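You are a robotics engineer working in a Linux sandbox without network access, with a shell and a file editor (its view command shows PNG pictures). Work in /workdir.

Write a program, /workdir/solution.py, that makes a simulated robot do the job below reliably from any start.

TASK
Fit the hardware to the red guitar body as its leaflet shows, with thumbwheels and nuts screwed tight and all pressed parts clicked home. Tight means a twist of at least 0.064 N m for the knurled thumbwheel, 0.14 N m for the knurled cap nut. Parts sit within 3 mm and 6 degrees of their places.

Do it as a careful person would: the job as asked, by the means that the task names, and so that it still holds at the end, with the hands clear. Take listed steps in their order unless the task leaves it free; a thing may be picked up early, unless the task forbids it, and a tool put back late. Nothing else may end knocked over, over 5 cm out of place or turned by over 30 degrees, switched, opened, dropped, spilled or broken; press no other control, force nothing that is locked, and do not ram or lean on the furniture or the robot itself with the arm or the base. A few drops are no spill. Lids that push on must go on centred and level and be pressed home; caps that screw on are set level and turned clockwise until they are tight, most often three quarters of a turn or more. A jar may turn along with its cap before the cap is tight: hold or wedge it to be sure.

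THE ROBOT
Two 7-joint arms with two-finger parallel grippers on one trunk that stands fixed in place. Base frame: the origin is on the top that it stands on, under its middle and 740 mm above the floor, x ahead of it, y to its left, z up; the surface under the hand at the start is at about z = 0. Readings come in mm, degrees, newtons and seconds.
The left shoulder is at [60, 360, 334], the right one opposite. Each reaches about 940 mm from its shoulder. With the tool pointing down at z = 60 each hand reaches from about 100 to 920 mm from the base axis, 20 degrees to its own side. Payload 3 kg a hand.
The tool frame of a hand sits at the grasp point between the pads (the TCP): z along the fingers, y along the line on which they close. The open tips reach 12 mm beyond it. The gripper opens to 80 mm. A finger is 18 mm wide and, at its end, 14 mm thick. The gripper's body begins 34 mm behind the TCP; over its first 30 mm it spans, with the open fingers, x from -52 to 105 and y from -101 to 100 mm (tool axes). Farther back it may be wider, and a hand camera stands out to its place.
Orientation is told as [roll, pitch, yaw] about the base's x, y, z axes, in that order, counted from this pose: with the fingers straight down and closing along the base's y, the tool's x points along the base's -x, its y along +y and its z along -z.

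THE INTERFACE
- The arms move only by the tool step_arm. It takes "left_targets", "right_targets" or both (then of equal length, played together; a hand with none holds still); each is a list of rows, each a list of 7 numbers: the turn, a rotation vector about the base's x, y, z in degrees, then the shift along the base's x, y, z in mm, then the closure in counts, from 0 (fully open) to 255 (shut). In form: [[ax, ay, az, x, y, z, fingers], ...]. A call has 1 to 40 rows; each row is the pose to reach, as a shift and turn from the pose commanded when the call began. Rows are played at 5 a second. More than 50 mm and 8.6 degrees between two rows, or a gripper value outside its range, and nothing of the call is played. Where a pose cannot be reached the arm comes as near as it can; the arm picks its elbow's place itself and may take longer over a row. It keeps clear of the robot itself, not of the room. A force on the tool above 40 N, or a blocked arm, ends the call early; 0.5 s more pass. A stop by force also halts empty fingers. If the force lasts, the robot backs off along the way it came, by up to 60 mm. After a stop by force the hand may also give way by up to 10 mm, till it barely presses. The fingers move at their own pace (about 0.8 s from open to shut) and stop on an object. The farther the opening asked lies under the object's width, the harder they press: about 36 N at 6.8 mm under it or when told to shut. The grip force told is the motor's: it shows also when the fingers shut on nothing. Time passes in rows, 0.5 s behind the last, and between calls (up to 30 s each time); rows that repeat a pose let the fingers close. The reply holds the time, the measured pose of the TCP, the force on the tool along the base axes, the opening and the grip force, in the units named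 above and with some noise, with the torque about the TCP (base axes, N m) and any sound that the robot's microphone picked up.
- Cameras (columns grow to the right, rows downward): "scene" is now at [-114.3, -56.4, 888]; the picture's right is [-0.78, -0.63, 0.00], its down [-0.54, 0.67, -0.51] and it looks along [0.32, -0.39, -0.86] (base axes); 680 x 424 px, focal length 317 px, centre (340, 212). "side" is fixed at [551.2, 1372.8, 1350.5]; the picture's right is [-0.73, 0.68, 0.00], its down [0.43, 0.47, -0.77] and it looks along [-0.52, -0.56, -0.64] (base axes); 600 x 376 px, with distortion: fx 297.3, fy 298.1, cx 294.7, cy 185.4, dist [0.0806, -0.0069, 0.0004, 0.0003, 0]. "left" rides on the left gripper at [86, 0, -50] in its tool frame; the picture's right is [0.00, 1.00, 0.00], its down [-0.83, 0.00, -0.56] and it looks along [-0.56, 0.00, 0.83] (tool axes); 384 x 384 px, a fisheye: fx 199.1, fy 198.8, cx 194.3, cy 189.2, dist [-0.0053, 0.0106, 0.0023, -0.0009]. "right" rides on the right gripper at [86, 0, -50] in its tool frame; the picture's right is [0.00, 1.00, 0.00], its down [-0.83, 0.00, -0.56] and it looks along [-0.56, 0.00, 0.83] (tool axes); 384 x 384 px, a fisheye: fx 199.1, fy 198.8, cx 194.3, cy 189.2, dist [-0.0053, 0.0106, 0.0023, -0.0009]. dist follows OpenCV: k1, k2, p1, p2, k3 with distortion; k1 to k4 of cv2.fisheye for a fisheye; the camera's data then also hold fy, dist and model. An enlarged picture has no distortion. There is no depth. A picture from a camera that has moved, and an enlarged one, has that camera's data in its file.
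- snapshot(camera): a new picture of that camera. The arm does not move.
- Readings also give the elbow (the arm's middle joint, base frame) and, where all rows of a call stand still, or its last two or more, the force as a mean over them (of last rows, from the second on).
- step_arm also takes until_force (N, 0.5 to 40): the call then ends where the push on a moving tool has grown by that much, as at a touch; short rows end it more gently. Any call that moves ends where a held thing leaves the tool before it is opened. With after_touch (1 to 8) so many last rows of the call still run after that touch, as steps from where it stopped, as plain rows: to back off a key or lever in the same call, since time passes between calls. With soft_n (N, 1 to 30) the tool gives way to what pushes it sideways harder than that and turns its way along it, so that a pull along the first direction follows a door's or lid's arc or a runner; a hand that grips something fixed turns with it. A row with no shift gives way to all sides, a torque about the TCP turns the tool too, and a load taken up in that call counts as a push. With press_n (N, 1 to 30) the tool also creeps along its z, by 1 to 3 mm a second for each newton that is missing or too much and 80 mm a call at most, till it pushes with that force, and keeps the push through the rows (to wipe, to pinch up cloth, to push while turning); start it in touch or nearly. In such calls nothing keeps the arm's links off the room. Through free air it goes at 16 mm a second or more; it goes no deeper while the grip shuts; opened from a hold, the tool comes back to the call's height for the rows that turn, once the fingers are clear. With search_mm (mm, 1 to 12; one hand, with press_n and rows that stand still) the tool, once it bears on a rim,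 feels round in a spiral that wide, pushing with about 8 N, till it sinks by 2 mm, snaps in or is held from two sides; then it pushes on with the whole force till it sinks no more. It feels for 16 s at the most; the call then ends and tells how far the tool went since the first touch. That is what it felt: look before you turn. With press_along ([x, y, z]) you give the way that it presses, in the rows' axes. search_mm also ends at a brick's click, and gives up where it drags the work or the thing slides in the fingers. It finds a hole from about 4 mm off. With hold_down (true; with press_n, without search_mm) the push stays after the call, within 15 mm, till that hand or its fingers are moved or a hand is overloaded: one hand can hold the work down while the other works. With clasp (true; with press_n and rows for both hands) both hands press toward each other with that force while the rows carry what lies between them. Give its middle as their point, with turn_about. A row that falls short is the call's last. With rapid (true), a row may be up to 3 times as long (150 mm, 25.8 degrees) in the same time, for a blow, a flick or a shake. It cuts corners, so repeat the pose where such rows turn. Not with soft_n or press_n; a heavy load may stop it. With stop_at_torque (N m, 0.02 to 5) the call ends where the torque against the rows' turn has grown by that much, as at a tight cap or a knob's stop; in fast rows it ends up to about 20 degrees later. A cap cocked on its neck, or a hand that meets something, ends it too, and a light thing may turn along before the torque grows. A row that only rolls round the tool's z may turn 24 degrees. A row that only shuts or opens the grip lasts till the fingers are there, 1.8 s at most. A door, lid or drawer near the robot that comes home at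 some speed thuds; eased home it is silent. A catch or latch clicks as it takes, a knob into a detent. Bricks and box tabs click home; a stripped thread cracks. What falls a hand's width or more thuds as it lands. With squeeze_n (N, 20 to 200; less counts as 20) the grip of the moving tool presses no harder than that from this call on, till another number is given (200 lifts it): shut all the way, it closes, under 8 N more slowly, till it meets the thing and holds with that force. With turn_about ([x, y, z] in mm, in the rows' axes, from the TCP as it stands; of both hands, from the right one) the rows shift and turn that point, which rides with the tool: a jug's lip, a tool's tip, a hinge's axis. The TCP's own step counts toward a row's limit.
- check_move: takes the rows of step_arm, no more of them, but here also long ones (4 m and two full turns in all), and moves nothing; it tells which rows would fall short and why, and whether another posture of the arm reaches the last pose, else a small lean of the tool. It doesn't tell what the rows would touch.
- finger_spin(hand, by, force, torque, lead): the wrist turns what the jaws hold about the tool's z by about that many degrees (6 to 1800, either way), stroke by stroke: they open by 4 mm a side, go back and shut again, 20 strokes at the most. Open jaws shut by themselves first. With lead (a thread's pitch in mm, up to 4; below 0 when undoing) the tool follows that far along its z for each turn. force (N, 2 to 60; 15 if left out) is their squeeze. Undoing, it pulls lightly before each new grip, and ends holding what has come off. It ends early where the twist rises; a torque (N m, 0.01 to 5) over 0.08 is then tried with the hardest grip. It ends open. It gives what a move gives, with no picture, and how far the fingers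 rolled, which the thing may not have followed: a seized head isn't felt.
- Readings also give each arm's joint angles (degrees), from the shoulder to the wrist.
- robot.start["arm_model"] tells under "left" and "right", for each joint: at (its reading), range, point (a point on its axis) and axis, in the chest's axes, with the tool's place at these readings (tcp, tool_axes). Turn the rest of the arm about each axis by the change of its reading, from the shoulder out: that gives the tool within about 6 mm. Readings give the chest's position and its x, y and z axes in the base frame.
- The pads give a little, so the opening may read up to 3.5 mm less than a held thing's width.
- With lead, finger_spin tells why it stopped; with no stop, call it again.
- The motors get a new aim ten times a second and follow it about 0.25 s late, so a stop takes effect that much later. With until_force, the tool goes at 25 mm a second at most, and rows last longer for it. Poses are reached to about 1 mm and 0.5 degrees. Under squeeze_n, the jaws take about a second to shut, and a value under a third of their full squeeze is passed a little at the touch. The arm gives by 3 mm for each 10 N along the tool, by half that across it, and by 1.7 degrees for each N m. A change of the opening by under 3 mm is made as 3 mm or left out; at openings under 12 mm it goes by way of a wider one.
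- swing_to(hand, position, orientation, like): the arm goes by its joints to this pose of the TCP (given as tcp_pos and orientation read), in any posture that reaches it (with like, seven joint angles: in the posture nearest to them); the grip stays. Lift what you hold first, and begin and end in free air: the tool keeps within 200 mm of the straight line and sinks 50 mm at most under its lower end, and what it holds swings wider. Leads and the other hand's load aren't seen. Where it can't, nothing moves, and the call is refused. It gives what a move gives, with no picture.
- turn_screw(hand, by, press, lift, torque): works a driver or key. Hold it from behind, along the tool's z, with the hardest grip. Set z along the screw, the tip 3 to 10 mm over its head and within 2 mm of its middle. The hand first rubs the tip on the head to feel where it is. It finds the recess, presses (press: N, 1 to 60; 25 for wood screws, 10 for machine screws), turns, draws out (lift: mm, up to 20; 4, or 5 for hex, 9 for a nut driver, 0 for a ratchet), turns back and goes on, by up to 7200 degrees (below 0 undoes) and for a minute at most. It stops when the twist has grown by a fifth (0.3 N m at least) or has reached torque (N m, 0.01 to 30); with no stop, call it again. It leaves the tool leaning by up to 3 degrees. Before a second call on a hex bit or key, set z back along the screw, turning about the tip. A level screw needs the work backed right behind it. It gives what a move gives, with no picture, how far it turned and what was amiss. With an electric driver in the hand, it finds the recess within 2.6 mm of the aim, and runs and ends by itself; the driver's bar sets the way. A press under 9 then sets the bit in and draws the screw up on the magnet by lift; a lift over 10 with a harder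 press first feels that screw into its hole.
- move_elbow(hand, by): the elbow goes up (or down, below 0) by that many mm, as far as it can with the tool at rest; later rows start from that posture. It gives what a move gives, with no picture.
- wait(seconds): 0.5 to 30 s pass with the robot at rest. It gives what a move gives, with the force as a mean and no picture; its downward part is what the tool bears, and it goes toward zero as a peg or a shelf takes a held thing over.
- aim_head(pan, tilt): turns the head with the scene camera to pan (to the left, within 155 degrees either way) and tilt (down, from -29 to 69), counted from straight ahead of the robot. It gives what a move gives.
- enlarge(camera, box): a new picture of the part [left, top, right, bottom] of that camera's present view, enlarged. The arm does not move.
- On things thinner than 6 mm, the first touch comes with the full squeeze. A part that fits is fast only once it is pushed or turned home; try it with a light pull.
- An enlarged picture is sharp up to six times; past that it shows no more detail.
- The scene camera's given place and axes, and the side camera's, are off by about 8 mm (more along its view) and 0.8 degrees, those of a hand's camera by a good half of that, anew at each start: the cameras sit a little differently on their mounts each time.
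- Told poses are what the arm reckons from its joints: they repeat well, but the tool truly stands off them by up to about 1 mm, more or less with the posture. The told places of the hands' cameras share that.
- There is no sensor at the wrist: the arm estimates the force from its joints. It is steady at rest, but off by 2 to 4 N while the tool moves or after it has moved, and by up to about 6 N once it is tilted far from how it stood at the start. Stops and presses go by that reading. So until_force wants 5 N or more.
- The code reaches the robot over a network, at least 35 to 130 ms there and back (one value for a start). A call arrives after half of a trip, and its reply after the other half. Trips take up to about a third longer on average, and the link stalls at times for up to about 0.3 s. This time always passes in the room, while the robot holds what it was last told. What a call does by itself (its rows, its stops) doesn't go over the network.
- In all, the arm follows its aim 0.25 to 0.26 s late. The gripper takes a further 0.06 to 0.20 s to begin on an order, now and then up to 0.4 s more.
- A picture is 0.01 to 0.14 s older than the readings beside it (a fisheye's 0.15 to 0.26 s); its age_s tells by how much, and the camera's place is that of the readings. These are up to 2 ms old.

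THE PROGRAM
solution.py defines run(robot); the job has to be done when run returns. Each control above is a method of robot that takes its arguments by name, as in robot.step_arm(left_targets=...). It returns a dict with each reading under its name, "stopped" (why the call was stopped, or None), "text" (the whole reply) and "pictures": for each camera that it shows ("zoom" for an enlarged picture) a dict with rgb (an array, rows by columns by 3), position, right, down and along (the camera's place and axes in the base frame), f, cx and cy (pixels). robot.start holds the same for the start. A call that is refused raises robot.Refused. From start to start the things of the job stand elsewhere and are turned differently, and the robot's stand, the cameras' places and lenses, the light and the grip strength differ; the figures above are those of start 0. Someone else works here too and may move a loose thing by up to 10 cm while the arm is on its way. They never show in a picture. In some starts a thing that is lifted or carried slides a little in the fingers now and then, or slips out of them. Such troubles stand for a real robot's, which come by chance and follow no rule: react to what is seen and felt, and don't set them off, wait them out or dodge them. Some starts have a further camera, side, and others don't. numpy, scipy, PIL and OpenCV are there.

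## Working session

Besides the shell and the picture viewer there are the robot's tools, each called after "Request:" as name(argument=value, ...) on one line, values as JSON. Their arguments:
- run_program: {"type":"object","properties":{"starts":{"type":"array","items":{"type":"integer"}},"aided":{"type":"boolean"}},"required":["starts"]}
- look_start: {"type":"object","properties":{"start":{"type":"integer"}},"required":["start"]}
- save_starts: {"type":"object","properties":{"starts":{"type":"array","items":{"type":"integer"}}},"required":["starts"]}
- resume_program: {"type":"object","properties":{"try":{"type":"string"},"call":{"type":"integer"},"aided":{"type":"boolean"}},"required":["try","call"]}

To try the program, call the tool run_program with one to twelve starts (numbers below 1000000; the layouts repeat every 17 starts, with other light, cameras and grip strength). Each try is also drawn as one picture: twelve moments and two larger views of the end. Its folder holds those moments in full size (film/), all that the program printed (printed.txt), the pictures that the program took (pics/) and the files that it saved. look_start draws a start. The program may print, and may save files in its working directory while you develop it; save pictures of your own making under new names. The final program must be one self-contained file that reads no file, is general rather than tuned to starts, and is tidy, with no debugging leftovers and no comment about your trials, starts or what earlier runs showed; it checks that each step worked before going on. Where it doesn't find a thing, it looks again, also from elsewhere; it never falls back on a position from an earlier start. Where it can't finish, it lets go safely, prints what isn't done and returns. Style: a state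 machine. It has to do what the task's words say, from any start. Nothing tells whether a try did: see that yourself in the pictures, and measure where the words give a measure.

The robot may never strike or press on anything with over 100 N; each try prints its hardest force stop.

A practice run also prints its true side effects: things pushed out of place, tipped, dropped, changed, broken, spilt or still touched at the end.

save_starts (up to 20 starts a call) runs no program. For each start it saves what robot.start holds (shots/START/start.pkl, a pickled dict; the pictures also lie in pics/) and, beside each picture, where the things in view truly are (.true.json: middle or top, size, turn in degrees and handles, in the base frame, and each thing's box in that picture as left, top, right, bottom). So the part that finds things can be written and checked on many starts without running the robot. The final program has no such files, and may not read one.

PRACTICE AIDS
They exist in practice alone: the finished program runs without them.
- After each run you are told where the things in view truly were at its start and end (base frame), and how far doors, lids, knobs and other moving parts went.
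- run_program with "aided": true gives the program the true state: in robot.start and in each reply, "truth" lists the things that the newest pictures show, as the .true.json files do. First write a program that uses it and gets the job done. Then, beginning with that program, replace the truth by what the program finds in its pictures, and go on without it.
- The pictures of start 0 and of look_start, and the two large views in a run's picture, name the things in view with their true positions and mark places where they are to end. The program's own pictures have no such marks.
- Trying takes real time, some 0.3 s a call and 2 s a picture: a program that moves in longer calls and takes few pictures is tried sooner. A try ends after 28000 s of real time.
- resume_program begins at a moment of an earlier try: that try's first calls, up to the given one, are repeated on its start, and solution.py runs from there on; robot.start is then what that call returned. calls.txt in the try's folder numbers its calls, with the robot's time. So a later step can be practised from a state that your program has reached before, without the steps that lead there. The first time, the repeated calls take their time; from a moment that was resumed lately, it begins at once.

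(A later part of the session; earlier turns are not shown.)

Request:
run_program(starts=[535,519,537,541,525,529,514,516,526,510,530,534])

```text
start 535: the program ran to its end; ended at 973 s after 738 calls; force stops 0; side effects: none; picture: runs/041_start535/film.png
truly, at the start (base frame, mm): gold pickup middle [233.0, 151.0, 10.0], turned 17.0 degrees; black pickup middle [143.0, 86.0, 10.0], turned -49.0 degrees; preamp battery middle [183.0, -48.0, 9.0], turned 81.0 degrees; guitar bridge middle [360.0, -530.0, 8.0], turned -175.0 degrees; gold tailpiece middle [194.0, -227.0, 7.0], turned -123.0 degrees; cream pickup ring middle [401.0, 97.0, 18.0], turned -121.0 degrees; cream pickup ring middle [357.0, 25.0, 18.0], turned -121.0 degrees; white pickguard middle [462.0, 13.0, 16.0], turned -121.0 degrees; four-pot control panel middle [203.0, -631.0, 15.0], turned 52.0 degrees; black control knob middle [142.0, -458.0, 9.0], turned -11.0 degrees; black control knob middle [504.0, -477.0, 9.0], turned -42.0 degrees; black control knob middle [242.0, -471.0, 9.0], turned -40.0 degrees; black control knob middle [674.0, -535.0, 9.0], turned -49.0 degrees; toggle switch middle [524.0, -266.0, 19.0], turned 132.0 degrees; orange switch cap middle [422.0, -608.0, 31.0], turned -90.0 degrees; gold output jack middle [661.0, -666.0, 13.0], turned -95.0 degrees
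truly, at the end (base frame, mm): gold pickup middle [233.0, 151.0, 10.0], turned 17.0 degrees; black pickup middle [143.0, 86.0, 10.0], turned -49.0 degrees; preamp battery middle [183.0, -48.0, 9.0], turned 81.0 degrees; guitar bridge middle [360.0, -530.0, 8.0], turned -175.0 degrees; gold tailpiece middle [380.0, -387.0, 57.0], turned -90.0 degrees; cream pickup ring middle [401.0, 97.0, 18.0], turned -121.0 degrees; cream pickup ring middle [357.0, 25.0, 18.0], turned -121.0 degrees; white pickguard middle [462.0, 13.0, 16.0], turned -121.0 degrees; four-pot control panel middle [203.0, -631.0, 15.0], turned 52.0 degrees; black control knob middle [169.0, 23.0, 9.0], turned 15.0 degrees; black control knob middle [489.0, -636.0, 9.0], turned -162.0 degrees; black control knob middle [531.0, -578.0, 9.0], turned 12.0 degrees; toggle switch middle [550.0, -636.0, 19.0], turned -110.0 degrees; orange switch cap middle [422.0, -608.0, 31.0], turned -90.0 degrees; knurled cap nut middle [582.0, 43.0, 8.0], turned -86.0 degrees; knurled thumbwheel middle [417.0, -341.0, 60.0], turned -39.0 degrees
done 1/20, setbacks 2, 973 s, real 1348, cpu 86

start 519: the program ran to its end; ended at 970 s after 736 calls; force stops 0; side effects: none; picture: runs/041_start519/film.png
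truly, at the start (base frame, mm): gold pickup middle [188.0, 61.0, 10.0], turned -107.0 degrees; black pickup middle [98.0, -106.0, 10.0], turned -132.0 degrees; preamp battery middle [611.0, -16.0, 9.0], turned -142.0 degrees; guitar bridge middle [279.0, -632.0, 8.0], turned -95.0 degrees; gold tailpiece middle [285.0, -690.0, 7.0], turned -90.0 degrees; cream pickup ring middle [385.0, -8.0, 18.0], turned -90.0 degrees; cream pickup ring middle [385.0, -92.0, 18.0], turned -90.0 degrees; white pickguard middle [481.0, -48.0, 16.0], turned -90.0 degrees; four-pot control panel middle [283.0, -762.0, 15.0], turned 22.0 degrees; black control knob middle [147.0, -542.0, 9.0], turned 2.0 degrees; black control knob middle [581.0, -643.0, 9.0], turned 132.0 degrees; black control knob middle [541.0, -637.0, 9.0], turned -91.0 degrees; black control knob middle [511.0, -587.0, 9.0], turned 18.0 degrees; toggle switch middle [197.0, -584.0, 19.0], turned -97.0 degrees; orange switch cap middle [420.0, -751.0, 31.0], turned -83.0 degrees; gold output jack middle [507.0, -751.0, 13.0], turned 160.0 degrees
truly, at the end (base frame, mm): gold pickup middle [188.0, 61.0, 10.0], turned -107.0 degrees; black pickup middle [98.0, -106.0, 10.0], turned -132.0 degrees; preamp battery middle [611.0, -16.0, 9.0], turned -142.0 degrees; guitar bridge middle [111.0, -697.0, 8.0], turned -60.0 degrees; gold tailpiece middle [380.0, -487.0, 57.0], turned -90.0 degrees; cream pickup ring middle [385.0, -8.0, 18.0], turned -90.0 degrees; cream pickup ring middle [385.0, -92.0, 18.0], turned -90.0 degrees; white pickguard middle [481.0, -48.0, 16.0], turned -90.0 degrees; four-pot control panel middle [283.0, -762.0, 15.0], turned 22.0 degrees; black control knob middle [268.0, -613.0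, 9.0], turned -89.0 degrees; black control knob middle [581.0, -643.0, 9.0], turned 132.0 degrees; black control knob middle [572.0, -716.0, 9.0], turned 120.0 degrees; black control knob middle [491.0, -677.0, 9.0], turned 78.0 degrees; toggle switch middle [133.0, -755.0, 19.0], turned 89.0 degrees; orange switch cap middle [420.0, -751.0, 31.0], turned -83.0 degrees; gold output jack middle [270.0, 3.0, 13.0], turned 169.0 degrees
done 1/20, setbacks 2, 970 s, real 1377, cpu 95

start 537: the program ran to its end; ended at 1590 s after 1131 calls; force stops 0; side effects: none; picture: runs/041_start537/film.png
truly, at the start (base frame, mm): gold pickup middle [112.0, 189.0, 10.0], turned 87.0 degrees; black pickup middle [153.0, 22.0, 10.0], turned -112.0 degrees; preamp battery middle [425.0, -86.0, 9.0], turned -102.0 degrees; guitar bridge middle [189.0, -396.0, 8.0], turned 27.0 degrees; gold tailpiece middle [210.0, -244.0, 7.0], turned 51.0 degrees; cream pickup ring middle [380.0, 129.0, 18.0], turned -109.0 degrees; cream pickup ring middle [353.0, 49.0, 18.0], turned -109.0 degrees; white pickguard middle [458.0, 61.0, 16.0], turned -109.0 degrees; four-pot control panel middle [238.0, -659.0, 15.0], turned 1.0 degrees; black control knob middle [579.0, -536.0, 9.0], turned -90.0 degrees; black control knob middle [250.0, -474.0, 9.0], turned -105.0 degrees; black control knob middle [514.0, -461.0, 9.0], turned -99.0 degrees; black control knob middle [191.0, -607.0, 9.0], turned 40.0 degrees; toggle switch middle [525.0, -594.0, 19.0], turned 11.0 degrees; gold output jack middle [367.0, -589.0, 13.0], turned -81.0 degrees; knurled thumbwheel middle [122.0, -551.0, 4.0], turned 64.0 degrees
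truly, at the end (base frame, mm): gold pickup middle [551.0, 43.0, 10.0], turned 180.0 degrees; black pickup middle [153.0, 22.0, 10.0], turned -112.0 degrees; preamp battery middle [332.0, -58.0, 9.0], turned 25.0 degrees; guitar bridge middle [190.0, -57.0, 8.0], turned -60.0 degrees; gold tailpiece middle [381.0, -387.0, 57.0], turned 90.0 degrees; cream pickup ring middle [380.0, 129.0, 18.0], turned -109.0 degrees; cream pickup ring middle [353.0, 49.0, 18.0], turned -109.0 degrees; white pickguard middle [458.0, 61.0, 16.0], turned -109.0 degrees; four-pot control panel middle [238.0, -659.0, 15.0], turned 1.0 degrees; toggle switch middle [530.0, -598.0, 19.0], turned 29.0 degrees; gold output jack middle [195.0, 84.0, 13.0], turned 18.0 degrees; knurled cap nut middle [268.0, -23.0, 8.0], turned -52.0 degrees; knurled thumbwheel middle [417.0, -341.0, 60.0], turned 161.0 degrees; knurled cap nut middle [611.0, 64.0, 8.0], turned -95.0 degrees; guitar body leaflet middle [651.0, -276.0, 183.0], turned -89.0 degrees; switch holder middle [445.0, -586.0, 11.0], turned -93.0 degrees
done 1/20, setbacks 3, 1590 s, real 2287, cpu 237

start 541: the program ran to its end; ended at 1281 s after 905 calls; force stops 0; side effects: none; picture: runs/041_start541/film.png
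truly, at the start (base frame, mm): gold pickup middle [165.0, -236.0, 10.0], turned -48.0 degrees; black pickup middle [191.0, -56.0, 10.0], turned 169.0 degrees; preamp battery middle [254.0, -17.0, 9.0], turned 95.0 degrees; guitar bridge middle [158.0, -463.0, 8.0], turned -23.0 degrees; gold tailpiece middle [117.0, -577.0, 7.0], turned 156.0 degrees; cream pickup ring middle [407.0, -16.0, 18.0], turned -97.0 degrees; cream pickup ring middle [397.0, -100.0, 18.0], turned -97.0 degrees; white pickguard middle [497.0, -67.0, 16.0], turned -97.0 degrees; four-pot control panel middle [229.0, -766.0, 15.0], turned 163.0 degrees; black control knob middle [522.0, -382.0, 9.0], turned 37.0 degrees; black control knob middle [284.0, -605.0, 9.0], turned -29.0 degrees; black control knob middle [214.0, -679.0, 9.0], turned 126.0 degrees; toggle switch middle [438.0, -783.0, 19.0], turned -113.0 degrees; gold output jack middle [469.0, -644.0, 13.0], turned -167.0 degrees; knurled thumbwheel middle [212.0, -572.0, 4.0], turned -37.0 degrees; knurled cap nut middle [312.0, 15.0, 8.0], turned 38.0 degrees
truly, at the end (base frame, mm): gold pickup middle [272.0, -97.0, 10.0], turned -61.0 degrees; black pickup middle [191.0, -56.0, 10.0], turned 169.0 degrees; preamp battery middle [254.0, -17.0, 9.0], turned 95.0 degrees; guitar bridge middle [111.0, -677.0, 8.0], turned 120.0 degrees; gold tailpiece middle [380.0, -487.0, 57.0], turned 90.0 degrees; cream pickup ring middle [407.0, -16.0, 18.0], turned -97.0 degrees; cream pickup ring middle [397.0, -100.0, 18.0], turned -97.0 degrees; white pickguard middle [497.0, -67.0, 16.0], turned -97.0 degrees; four-pot control panel middle [229.0, -766.0, 15.0], turned 163.0 degrees; black control knob middle [631.0, -37.0,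 9.0], turned 24.0 degrees; black control knob middle [452.0, -717.0, 9.0], turned -108.0 degrees; toggle switch middle [470.0, -637.0, 19.0], turned 65.0 degrees; gold output jack middle [151.0, 42.0, 13.0], turned 162.0 degrees; knurled thumbwheel middle [417.0, -441.0, 60.0], turned 92.0 degrees; guitar body leaflet middle [643.0, -375.0, 183.0], turned -90.0 degrees; switch holder middle [372.0, -704.0, 11.0], turned -92.0 degrees
done 1/20, setbacks 3, 1281 s, real 1837, cpu 190

start 525: the program ran to its end; ended at 1813 s after 1268 calls; force stops 0; side effects: none; picture: runs/041_start525/film.png
truly, at the start (base frame, mm): gold pickup middle [221.0, 4.0, 10.0], turned -28.0 degrees; black pickup middle [165.0, -194.0, 10.0], turned -134.0 degrees; preamp battery middle [194.0, -324.0, 9.0], turned 125.0 degrees; guitar bridge middle [555.0, -659.0, 8.0], turned 0.0 degrees; cream pickup ring middle [387.0, 1.0, 18.0], turned -72.0 degrees; cream pickup ring middle [412.0, -79.0, 18.0], turned -72.0 degrees; white pickguard middle [490.0, -8.0, 16.0], turned -72.0 degrees; four-pot control panel middle [320.0, -760.0, 15.0], turned 0.0 degrees; black control knob middle [665.0, -804.0, 9.0], turned -87.0 degrees; black control knob middle [270.0, -570.0, 9.0], turned -73.0 degrees; black control knob middle [502.0, -563.0, 9.0], turned -22.0 degrees; black control knob middle [627.0, -686.0, 9.0], turned 48.0 degrees; toggle switch middle [370.0, -644.0, 19.0], turned -22.0 degrees; orange switch cap middle [457.0, -755.0, 31.0], turned -90.0 degrees; gold output jack middle [694.0, -738.0, 13.0], turned -94.0 degrees; knurled thumbwheel middle [540.0, -745.0, 4.0], turned -11.0 degrees
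truly, at the end (base frame, mm): gold pickup middle [221.0, 4.0, 10.0], turned -28.0 degrees; black pickup middle [630.0, 4.0, 10.0], turned 60.0 degrees; preamp battery middle [292.0, -58.0, 9.0], turned 0.0 degrees; guitar bridge middle [555.0, -659.0, 8.0], turned 0.0 degrees; gold tailpiece middle [381.0, -487.0, 57.0], turned 90.0 degrees; cream pickup ring middle [387.0, 1.0, 18.0], turned -72.0 degrees; cream pickup ring middle [412.0, -79.0, 18.0], turned -72.0 degrees; white pickguard middle [490.0, -8.0, 16.0], turned -72.0 degrees; toggle switch middle [509.0, -136.0, 19.0], turned -105.0 degrees; knurled thumbwheel middle [417.0, -441.0, 60.0], turned 126.0 degrees; knurled cap nut middle [290.0, -116.0, 8.0], turned -120.0 degrees; knurled cap nut middle [588.0, -66.0, 8.0], turned 147.0 degrees; guitar body leaflet middle [643.0, -375.0, 183.0], turned -90.0 degrees; switch holder middle [457.0, -705.0, 11.0], turned -90.0 degrees; ribbed parts board middle [442.0, -25.0, 7.0], turned -72.0 degrees; brass baseplate middle [235.0, 478.0, 23.0], turned -90.0 degrees
done 1/20, setbacks 8, 1813 s, real 2240, cpu 163

start 529: the program ran to its end; ended at 1728 s after 1169 calls; force stops 0; side effects: none; picture: runs/041_start529/film.png
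truly, at the start (base frame, mm): gold pickup middle [203.0, 67.0, 10.0], turned 9.0 degrees; black pickup middle [144.0, -94.0, 10.0], turned 173.0 degrees; preamp battery middle [132.0, 50.0, 9.0], turned -137.0 degrees; guitar bridge middle [116.0, -474.0, 8.0], turned 150.0 degrees; gold tailpiece middle [304.0, -390.0, 7.0], turned 97.0 degrees; cream pickup ring middle [386.0, 212.0, 18.0], turned -88.0 degrees; cream pickup ring middle [389.0, 128.0, 18.0], turned -88.0 degrees; white pickguard middle [484.0, 176.0, 16.0], turned -88.0 degrees; four-pot control panel middle [321.0, -540.0, 15.0], turned -178.0 degrees; black control knob middle [222.0, -303.0, 9.0], turned 152.0 degrees; black control knob middle [565.0, -516.0, 9.0], turned -4.0 degrees; black control knob middle [505.0, -306.0, 9.0], turned 44.0 degrees; black control knob middle [556.0, -463.0, 9.0], turned 38.0 degrees; toggle switch middle [115.0, -248.0, 19.0], turned -108.0 degrees; orange switch cap middle [492.0, -489.0, 31.0], turned -77.0 degrees; gold output jack middle [256.0, -444.0, 13.0], turned -15.0 degrees
truly, at the end (base frame, mm): gold pickup middle [203.0, 67.0, 10.0], turned 9.0 degrees; black pickup middle [144.0, -94.0, 10.0], turned 173.0 degrees; preamp battery middle [132.0, 50.0, 9.0], turned -137.0 degrees; guitar bridge middle [351.0, 293.0, 8.0], turned -60.0 degrees; gold tailpiece middle [380.0, -236.0, 57.0], turned -90.0 degrees; cream pickup ring middle [386.0, 212.0, 18.0], turned -88.0 degrees; cream pickup ring middle [389.0, 128.0, 18.0], turned -88.0 degrees; white pickguard middle [484.0, 176.0, 16.0], turned -88.0 degrees; four-pot control panel middle [351.0, -467.0, 15.0], turned -60.0 degrees; black control knob middle [151.0, -8.0, 9.0],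 turned 122.0 degrees; black control knob middle [565.0, -516.0, 9.0], turned -4.0 degrees; black control knob middle [556.0, -463.0, 9.0], turned 38.0 degrees; orange switch cap middle [492.0, -489.0, 31.0], turned -77.0 degrees; gold output jack middle [289.0, 74.0, 13.0], turned 174.0 degrees; knurled thumbwheel middle [417.0, -191.0, 60.0], turned 77.0 degrees; knurled cap nut middle [270.0, 113.0, 8.0], turned 57.0 degrees
done 1/20, setbacks 9, 1728 s, real 2400, cpu 285

start 514: the program ran to its end; ended at 1191 s after 800 calls; force stops 2, the hardest at 40 N; side effects: none; picture: runs/041_start514/film.png
truly, at the start (base frame, mm): gold pickup middle [45.0, -220.0, 10.0], turned -35.0 degrees; black pickup middle [147.0, -233.0, 10.0], turned -7.0 degrees; preamp battery middle [312.0, 6.0, 9.0], turned 164.0 degrees; guitar bridge middle [367.0, -692.0, 8.0], turned 179.0 degrees; gold tailpiece middle [216.0, -760.0, 7.0], turned -99.0 degrees; cream pickup ring middle [343.0, -102.0, 18.0], turned -75.0 degrees; cream pickup ring middle [366.0, -183.0, 18.0], turned -75.0 degrees; white pickguard middle [446.0, -115.0, 16.0], turned -75.0 degrees; four-pot control panel middle [192.0, -823.0, 15.0], turned 180.0 degrees; black control knob middle [454.0, -406.0, 9.0], turned 51.0 degrees; black control knob middle [363.0, -829.0, 9.0], turned -87.0 degrees; black control knob middle [492.0, -721.0, 9.0], turned -35.0 degrees; black control knob middle [323.0, -707.0, 9.0], turned -7.0 degrees; toggle switch middle [108.0, -518.0, 19.0], turned 127.0 degrees; gold output jack middle [224.0, -663.0, 13.0], turned -100.0 degrees; knurled thumbwheel middle [65.0, -589.0, 4.0], turned -127.0 degrees
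truly, at the end (base frame, mm): gold pickup middle [219.0, 14.0, 10.0], turned -120.0 degrees; black pickup middle [159.0, -25.0, 10.0], turned 30.0 degrees; preamp battery middle [312.0, 6.0, 9.0], turned 164.0 degrees; gold tailpiece middle [330.0, -538.0, 57.0], turned -90.0 degrees; cream pickup ring middle [343.0, -101.0, 18.0], turned -74.0 degrees; cream pickup ring middle [366.0, -181.0, 18.0], turned -74.0 degrees; white pickguard middle [446.0, -113.0, 16.0], turned -74.0 degrees; four-pot control panel middle [192.0, -823.0, 15.0], turned 180.0 degrees; black control knob middle [600.0, -24.0, 9.0], turned 159.0 degrees; knurled cap nut middle [231.0, -61.0, 8.0], turned 0.0 degrees; knurled thumbwheel middle [367.0, -491.0, 60.0], turned 137.0 degrees; knurled cap nut middle [543.0, -53.0, 8.0], turned -43.0 degrees; guitar body leaflet middle [593.0, -425.0, 183.0], turned -90.0 degrees; switch holder middle [430.0, -704.0, 11.0], turned -97.0 degrees; ribbed parts board middle [398.0, -129.0, 7.0], turned -74.0 degrees; bass tuner middle [230.0, 659.0, 25.0], turned -90.0 degrees
done 1/20, setbacks 3, 1191 s, real 1651, cpu 170

start 516: the program ran to its end; ended at 1727 s after 1122 calls; force stops 0; side effects: none; picture: runs/041_start516/film.png
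truly, at the start (base frame, mm): gold pickup middle [160.0, -240.0, 10.0], turned 12.0 degrees; black pickup middle [106.0, -115.0, 10.0], turned -39.0 degrees; preamp battery middle [180.0, 88.0, 9.0], turned -23.0 degrees; guitar bridge middle [237.0, -523.0, 8.0], turned 146.0 degrees; gold tailpiece middle [670.0, -636.0, 7.0], turned -20.0 degrees; cream pickup ring middle [435.0, 95.0, 18.0], turned -80.0 degrees; cream pickup ring middle [449.0, 12.0, 18.0], turned -80.0 degrees; white pickguard middle [536.0, 72.0, 16.0], turned -80.0 degrees; four-pot control panel middle [80.0, -591.0, 15.0], turned 171.0 degrees; black control knob middle [511.0, -666.0, 9.0], turned 134.0 degrees; black control knob middle [442.0, -501.0, 9.0], turned -86.0 degrees; black control knob middle [656.0, -528.0, 9.0], turned 133.0 degrees; black control knob middle [403.0, -581.0, 9.0], turned -104.0 degrees; toggle switch middle [315.0, -593.0, 19.0], turned 61.0 degrees; gold output jack middle [306.0, -682.0, 13.0], turned 164.0 degrees; knurled thumbwheel middle [370.0, -523.0, 4.0], turned -133.0 degrees
truly, at the end (base frame, mm): gold pickup middle [230.0, -637.0, 10.0], turned 0.0 degrees; black pickup middle [351.0, 22.0, 10.0], turned 0.0 degrees; preamp battery middle [180.0, 88.0, 9.0], turned -23.0 degrees; guitar bridge middle [170.0, 3.0, 8.0], turned -60.0 degrees; gold tailpiece middle [380.0, -387.0, 57.0], turned -90.0 degrees; cream pickup ring middle [435.0, 95.0, 18.0], turned -80.0 degrees; cream pickup ring middle [449.0, 12.0, 18.0], turned -80.0 degrees; white pickguard middle [536.0, 72.0, 16.0], turned -80.0 degrees; four-pot control panel middle [591.0, -598.0, 15.0], turned 150.0 degrees; black control knob middle [511.0, -666.0, 9.0], turned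 134.0 degrees; black control knob middle [442.0, -501.0, 9.0], turned -86.0 degrees; black control knob middle [371.0, -637.0, 9.0], turned -80.0 degrees; black control knob middle [403.0, -581.0, 9.0], turned -104.0 degrees; toggle switch middle [315.0, -593.0, 19.0], turned 61.0 degrees; knurled thumbwheel middle [417.0, -341.0, 60.0], turned -133.0 degrees; knurled cap nut middle [311.0, -37.0, 8.0], turned 155.0 degrees
done 1/20, setbacks 3, 1727 s, real 2624, cpu 385

start 526: the program ran to its end; ended at 841 s after 554 calls; force stops 1, the hardest at 40 N; side effects: none; picture: runs/041_start526/film.png
truly, at the start (base frame, mm): gold pickup middle [126.0, -90.0, 10.0], turned -89.0 degrees; black pickup middle [209.0, -410.0, 10.0], turned 169.0 degrees; preamp battery middle [231.0, -263.0, 9.0], turned 40.0 degrees; guitar bridge middle [126.0, -589.0, 8.0], turned -69.0 degrees; gold tailpiece middle [156.0, -778.0, 7.0], turned 51.0 degrees; cream pickup ring middle [385.0, -108.0, 18.0], turned -90.0 degrees; cream pickup ring middle [385.0, -192.0, 18.0], turned -90.0 degrees; white pickguard middle [481.0, -148.0, 16.0], turned -90.0 degrees; four-pot control panel middle [320.0, -860.0, 15.0], turned 0.0 degrees; black control knob middle [565.0, -814.0, 9.0], turned -150.0 degrees; black control knob middle [562.0, -749.0, 9.0], turned -51.0 degrees; black control knob middle [355.0, -740.0, 9.0], turned -60.0 degrees; toggle switch middle [221.0, -693.0, 19.0], turned -133.0 degrees; gold output jack middle [262.0, -808.0, 13.0], turned -151.0 degrees; knurled thumbwheel middle [316.0, -915.0, 4.0], turned 164.0 degrees; knurled cap nut middle [552.0, -109.0, 8.0], turned 179.0 degrees
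truly, at the end (base frame, mm): gold pickup middle [126.0, -90.0, 10.0], turned -89.0 degrees; black pickup middle [150.0, -17.0, 10.0], turned 91.0 degrees; preamp battery middle [630.0, -96.0, 9.0], turned -119.0 degrees; guitar bridge middle [270.0, -98.0, 8.0], turned 180.0 degrees; gold tailpiece middle [381.0, -587.0, 57.0], turned -90.0 degrees; cream pickup ring middle [385.0, -108.0, 18.0], turned -90.0 degrees; cream pickup ring middle [385.0, -192.0, 18.0], turned -90.0 degrees; white pickguard middle [481.0, -148.0, 16.0], turned -90.0 degrees; four-pot control panel middle [320.0, -860.0, 15.0], turned 0.0 degrees; black control knob middle [565.0, -814.0, 9.0], turned -150.0 degrees; black control knob middle [562.0, -749.0, 9.0], turned -51.0 degrees; black control knob middle [355.0, -740.0, 9.0], turned -60.0 degrees; knurled cap nut middle [552.0, -109.0, 8.0], turned 179.0 degrees; knurled thumbwheel middle [417.0, -541.0, 60.0], turned -26.0 degrees; knurled cap nut middle [582.0, -185.0, 8.0], turned 131.0 degrees; switch holder middle [506.0, -732.0, 11.0], turned -87.0 degrees
done 1/20, setbacks 2, 841 s, real 1379, cpu 154

start 510: the program ran to its end; ended at 691 s after 508 calls; force stops 0; side effects: none; picture: runs/041_start510/film.png
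truly, at the start (base frame, mm): gold pickup middle [143.0, -46.0, 10.0], turned 72.0 degrees; black pickup middle [213.0, -177.0, 10.0], turned 136.0 degrees; preamp battery middle [189.0, -374.0, 9.0], turned 98.0 degrees; guitar bridge middle [194.0, -528.0, 8.0], turned 47.0 degrees; gold tailpiece middle [151.0, -675.0, 7.0], turned 139.0 degrees; cream pickup ring middle [408.0, -82.0, 18.0], turned -81.0 degrees; cream pickup ring middle [421.0, -164.0, 18.0], turned -81.0 degrees; white pickguard middle [509.0, -106.0, 16.0], turned -81.0 degrees; four-pot control panel middle [287.0, -892.0, 15.0], turned 169.0 degrees; black control knob middle [226.0, -633.0, 9.0], turned -38.0 degrees; black control knob middle [291.0, -691.0, 9.0], turned 130.0 degrees; toggle switch middle [410.0, -766.0, 19.0], turned -3.0 degrees; gold output jack middle [233.0, -723.0, 13.0], turned 173.0 degrees; knurled thumbwheel middle [295.0, -751.0, 4.0], turned 135.0 degrees; knurled cap nut middle [422.0, -278.0, 8.0], turned -79.0 degrees; knurled cap nut middle [620.0, -131.0, 8.0], turned -64.0 degrees
truly, at the end (base frame, mm): gold pickup middle [143.0, -46.0, 10.0], turned 72.0 degrees; black pickup middle [213.0, -177.0, 10.0], turned 136.0 degrees; preamp battery middle [230.0, -36.0, 9.0], turned 62.0 degrees; guitar bridge middle [307.0, -817.0, 8.0], turned 90.0 degrees; gold tailpiece middle [380.0, -587.0, 57.0], turned 90.0 degrees; cream pickup ring middle [408.0, -82.0, 18.0], turned -81.0 degrees; cream pickup ring middle [421.0, -164.0, 18.0], turned -81.0 degrees; white pickguard middle [509.0, -106.0, 16.0], turned -81.0 degrees; four-pot control panel middle [150.0, -856.0, 15.0], turned 180.0 degrees; toggle switch middle [410.0, -766.0, 19.0],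 turned -3.0 degrees; knurled thumbwheel middle [417.0, -541.0, 60.0], turned 143.0 degrees; knurled cap nut middle [311.0, -36.0, 8.0], turned 71.0 degrees; knurled thumbwheel middle [151.0, -797.0, 4.0], turned -166.0 degrees; knurled cap nut middle [620.0, -131.0, 8.0], turned -64.0 degrees; guitar body leaflet middle [643.0, -475.0, 183.0], turned -90.0 degrees; switch holder middle [467.0, -770.0, 11.0], turned -91.0 degrees
done 1/20, setbacks 3, 691 s, real 1088, cpu 76

start 530: the program ran to its end; ended at 803 s after 533 calls; force stops 0; side effects: none; picture: runs/041_start530/film.png
truly, at the start (base frame, mm): gold pickup middle [246.0, 20.0, 10.0], turned -166.0 degrees; black pickup middle [201.0, -203.0, 10.0], turned -35.0 degrees; preamp battery middle [184.0, -397.0, 9.0], turned -84.0 degrees; guitar bridge middle [266.0, -704.0, 8.0], turned -83.0 degrees; gold tailpiece middle [156.0, -602.0, 7.0], turned -12.0 degrees; cream pickup ring middle [363.0, 16.0, 18.0], turned -77.0 degrees; cream pickup ring middle [382.0, -66.0, 18.0], turned -77.0 degrees; white pickguard middle [466.0, -2.0, 16.0], turned -77.0 degrees; four-pot control panel middle [320.0, -760.0, 15.0], turned 0.0 degrees; black control knob middle [549.0, -700.0, 9.0], turned -26.0 degrees; black control knob middle [626.0, -763.0, 9.0], turned -6.0 degrees; black control knob middle [343.0, -806.0, 9.0], turned 12.0 degrees; toggle switch middle [532.0, -632.0, 19.0], turned 19.0 degrees; gold output jack middle [361.0, -605.0, 13.0], turned 59.0 degrees; knurled cap nut middle [437.0, -179.0, 8.0], turned 83.0 degrees; knurled cap nut middle [572.0, 1.0, 8.0], turned 77.0 degrees
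truly, at the end (base frame, mm): gold pickup middle [246.0, 20.0, 10.0], turned -166.0 degrees; black pickup middle [148.0, 40.0, 10.0], turned -30.0 degrees; preamp battery middle [170.0, -57.0, 9.0], turned 31.0 degrees; guitar bridge middle [266.0, -704.0, 8.0], turned -83.0 degrees; gold tailpiece middle [380.0, -487.0, 57.0], turned -90.0 degrees; cream pickup ring middle [363.0, 16.0, 18.0], turned -77.0 degrees; cream pickup ring middle [382.0, -66.0, 18.0], turned -77.0 degrees; white pickguard middle [466.0, -2.0, 16.0], turned -77.0 degrees; four-pot control panel middle [320.0, -760.0, 15.0], turned 0.0 degrees; black control knob middle [549.0, -700.0, 9.0], turned -26.0 degrees; toggle switch middle [532.0, -632.0, 19.0], turned 19.0 degrees; gold output jack middle [361.0, -605.0, 13.0], turned 59.0 degrees; knurled thumbwheel middle [417.0, -441.0, 60.0], turned -125.0 degrees; knurled cap nut middle [250.0, -97.0, 8.0], turned -7.0 degrees; knurled cap nut middle [572.0, 1.0, 8.0], turned 77.0 degrees; guitar body leaflet middle [643.0, -375.0, 183.0], turned -90.0 degrees
done 1/20, setbacks 0, 803 s, real 1381, cpu 164

start 534: the program ran to its end; ended at 813 s after 539 calls; force stops 0; side effects: none; picture: runs/041_start534/film.png
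truly, at the start (base frame, mm): gold pickup middle [192.0, 50.0, 10.0], turned -114.0 degrees; black pickup middle [166.0, -208.0, 10.0], turned -50.0 degrees; preamp battery middle [306.0, -136.0, 9.0], turned 23.0 degrees; guitar bridge middle [197.0, -422.0, 8.0], turned -22.0 degrees; gold tailpiece middle [126.0, -620.0, 7.0], turned -163.0 degrees; cream pickup ring middle [446.0, 28.0, 18.0], turned -110.0 degrees; cream pickup ring middle [417.0, -51.0, 18.0], turned -110.0 degrees; white pickguard middle [523.0, -42.0, 16.0], turned -110.0 degrees; four-pot control panel middle [315.0, -748.0, 15.0], turned 3.0 degrees; black control knob middle [327.0, -582.0, 9.0], turned -94.0 degrees; black control knob middle [463.0, -575.0, 9.0], turned 75.0 degrees; black control knob middle [575.0, -690.0, 9.0], turned -67.0 degrees; black control knob middle [613.0, -736.0, 9.0], turned -123.0 degrees; toggle switch middle [678.0, -762.0, 19.0], turned 127.0 degrees; gold output jack middle [367.0, -644.0, 13.0], turned -80.0 degrees; knurled thumbwheel middle [184.0, -776.0, 4.0], turned -46.0 degrees
truly, at the end (base frame, mm): gold pickup middle [192.0, 50.0, 10.0], turned -114.0 degrees; black pickup middle [167.0, -38.0, 10.0], turned -60.0 degrees; preamp battery middle [306.0, -136.0, 9.0], turned 23.0 degrees; guitar bridge middle [250.0, -57.0, 8.0], turned 120.0 degrees; gold tailpiece middle [380.0, -487.0, 57.0], turned 90.0 degrees; cream pickup ring middle [446.0, 28.0, 18.0], turned -110.0 degrees; cream pickup ring middle [417.0, -51.0, 18.0], turned -110.0 degrees; white pickguard middle [523.0, -42.0, 16.0], turned -110.0 degrees; four-pot control panel middle [315.0, -748.0, 15.0], turned 3.0 degrees; black control knob middle [575.0, -690.0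, 9.0], turned -67.0 degrees; black control knob middle [613.0, -736.0, 9.0], turned -123.0 degrees; toggle switch middle [549.0, -758.0, 19.0], turned 44.0 degrees; gold output jack middle [367.0, -644.0, 13.0], turned -80.0 degrees; knurled thumbwheel middle [417.0, -441.0, 60.0], turned 44.0 degrees; knurled cap nut middle [635.0, 2.0, 8.0], turned 4.0 degrees; knurled cap nut middle [310.0, 43.0, 8.0], turned 98.0 degrees
done 1/20, setbacks 0, 813 s, real 1310, cpu 171
```

```bash
cd /workdir; tail -n 25 runs/041_start535/log.txt; echo ------; tail -n 25 runs/041_start514/log.txt; ls runs/041_start514
```

```text
  [706 937s cpu85] CHOOSE 
  [706 937s cpu86] LOCATE thumbwheel at [ 477. -561.    0.] right c25 square tilt0 q[-21.   9.  -5. 145.   2.  26. -67.]
      #711 look_closer d [ 0.35  0.14  0.    0.   -0.    0.  ] 1.10
      #714 look_closer d [-0.08 -0.12  0.39  0.   -0.    0.  ] 1.13
  [714 946s cpu86] PICK 
      #721 see_held d [ 0.05 -0.    0.61 -0.01  0.14  0.  ] 1.20
  [722 956s cpu86] CARRY 
  [724 958s cpu86] INSERT 
      #727 see_held d [ 0.01 -0.01 -0.01  0.    0.09  0.  ] 1.07
      #728 see_guitar d [ 0.89 -0.16  0.54  0.03  0.03 -0.  ] 0.80
  [736 970s cpu86] RELEASE h2.7 snapped=False
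  [738 973s cpu86] SCREW 
Traceback (most recent call last):
  File "/workdir/dev/harness.py", line 100, in main
    job.run()
    ~~~~~~~^^
  File "/workdir/dev/sol.py", line 2059, in run
    following = getattr(self, state.name.lower())()
  File "/workdir/dev/harness.py", line 90, in wrap
    try: r=f()
           ~^^
  File "/workdir/dev/sol.py", line 2383, in screw
    arm, seat, grip = self.arm, self.seat, seat.kind.grips[0]
                                           ^^^^
UnboundLocalError: cannot access local variable 'seat' where it is not associated with a value
------
  [751 1135s cpu169] CHOOSE 
  [751 1135s cpu169] LOCATE thumbwheel at [ 171. -615.    0.] right c160 square tilt0 q[ -18.   13.  -56.  148. -156.  -27. -109.]
      #759 look_closer d [-0.08  0.14  0.    0.    0.   -0.  ] 1.00
      #762 look_closer d [ 0.01 -0.26  0.64  0.    0.   -0.  ] 0.84
  [762 1150s cpu169] PICK 
      #771 see_held d [-0.04  0.01 -0.21  0.   -0.92 -0.  ] 0.01
  [772 1162s cpu169] CARRY 
  [778 1172s cpu170] INSERT 
      #781 see_held d [ 0.02 -0.15  0.37  0.    0.15  0.  ] 0.84
      #782 see_guitar d [ 1.38 -0.3   0.39 -0.02 -0.03  0.35] 0.71
  [791 1189s cpu170] RELEASE h4.0 snapped=False
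  [793 1191s cpu170] SCREW 
Traceback (most recent call last):
  File "/workdir/dev/harness.py", line 100, in main
    job.run()
    ~~~~~~~^^
  File "/workdir/dev/sol.py", line 2059, in run
    following = getattr(self, state.name.lower())()
  File "/workdir/dev/harness.py", line 90, in wrap
    try: r=f()
           ~^^
  File "/workdir/dev/sol.py", line 2383, in screw
    arm, seat, grip = self.arm, self.seat, seat.kind.grips[0]
                                           ^^^^
UnboundLocalError: cannot access local variable 'seat' where it is not associated with a value
calls.txt
film
film.png
l0185.pkl
l0188.pkl
l0192.pkl
l0307.pkl
l0310.pkl
l0554.pkl
l0559.pkl
l0715.pkl
l0733.pkl
log.txt
o0155_look_closer.jpg
o0158_look_closer.jpg
o0170_see_held.jpg
o0211_look_closer.jpg
o0214_look_closer.jpg
o0226_see_held.jpg
o0230_see_held.jpg
o0271_look_closer.jpg
o0274_look_closer.jpg
o0286_see_held.jpg
o0291_see_held.jpg
o0329_look_closer.jpg
o0332_look_closer.jpg
o0344_see_held.jpg
o0348_see_held.jpg
o0411_look_closer.jpg
o0414_look_closer.jpg
o0426_see_held.jpg
o0432_see_held.jpg
o0433_examine.jpg
o0445_see_held.jpg
o0446_examine.jpg
o0461_see_held.jpg
o0462_examine.jpg
o0482_see_held.jpg
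o0483_examine.jpg
o0500_see_held.jpg
o0501_examine.jpg
o0520_see_held.jpg
o0521_examine.jpg
o0526_see_held.jpg
o0543_look_closer.jpg
o0546_look_closer.jpg
o0588_look_closer.jpg
o0591_look_closer.jpg
o0598_see_held.jpg
o0607_see_held.jpg
o0621_look_closer.jpg
o0624_look_closer.jpg
o0633_see_held.jpg
o0639_see_held.jpg
o0640_see_guitar.jpg
o0655_see_guitar.jpg
o0656_check.jpg
o0673_see_guitar.jpg
o0674_check.jpg
o0691_see_guitar.jpg
o0692_check.jpg
o0703_look_closer.jpg
o0706_look_closer.jpg
o0759_look_closer.jpg
o0762_look_closer.jpg
o0771_see_held.jpg
o0781_see_held.jpg
o0782_see_guitar.jpg
pics
printed.txt
s0026.pkl
s0120.pkl
s0124.pkl
s0176.pkl
s0192.pkl
s0205.pkl
s0236.pkl
s0256.pkl
s0261.pkl
s0297.pkl
s0298.pkl
s0310.pkl
s0323.pkl
s0354.pkl
s0361.pkl
s0382.pkl
s0404.pkl
s0532.pkl
s0538.pkl
s0548.pkl
s0559.pkl
s0579.pkl
s0613.pkl
s0696.pkl
s0708.pkl
s0715.pkl
s0729.pkl
s0733.pkl
s0751.pkl
solution.py
tap.txt
```

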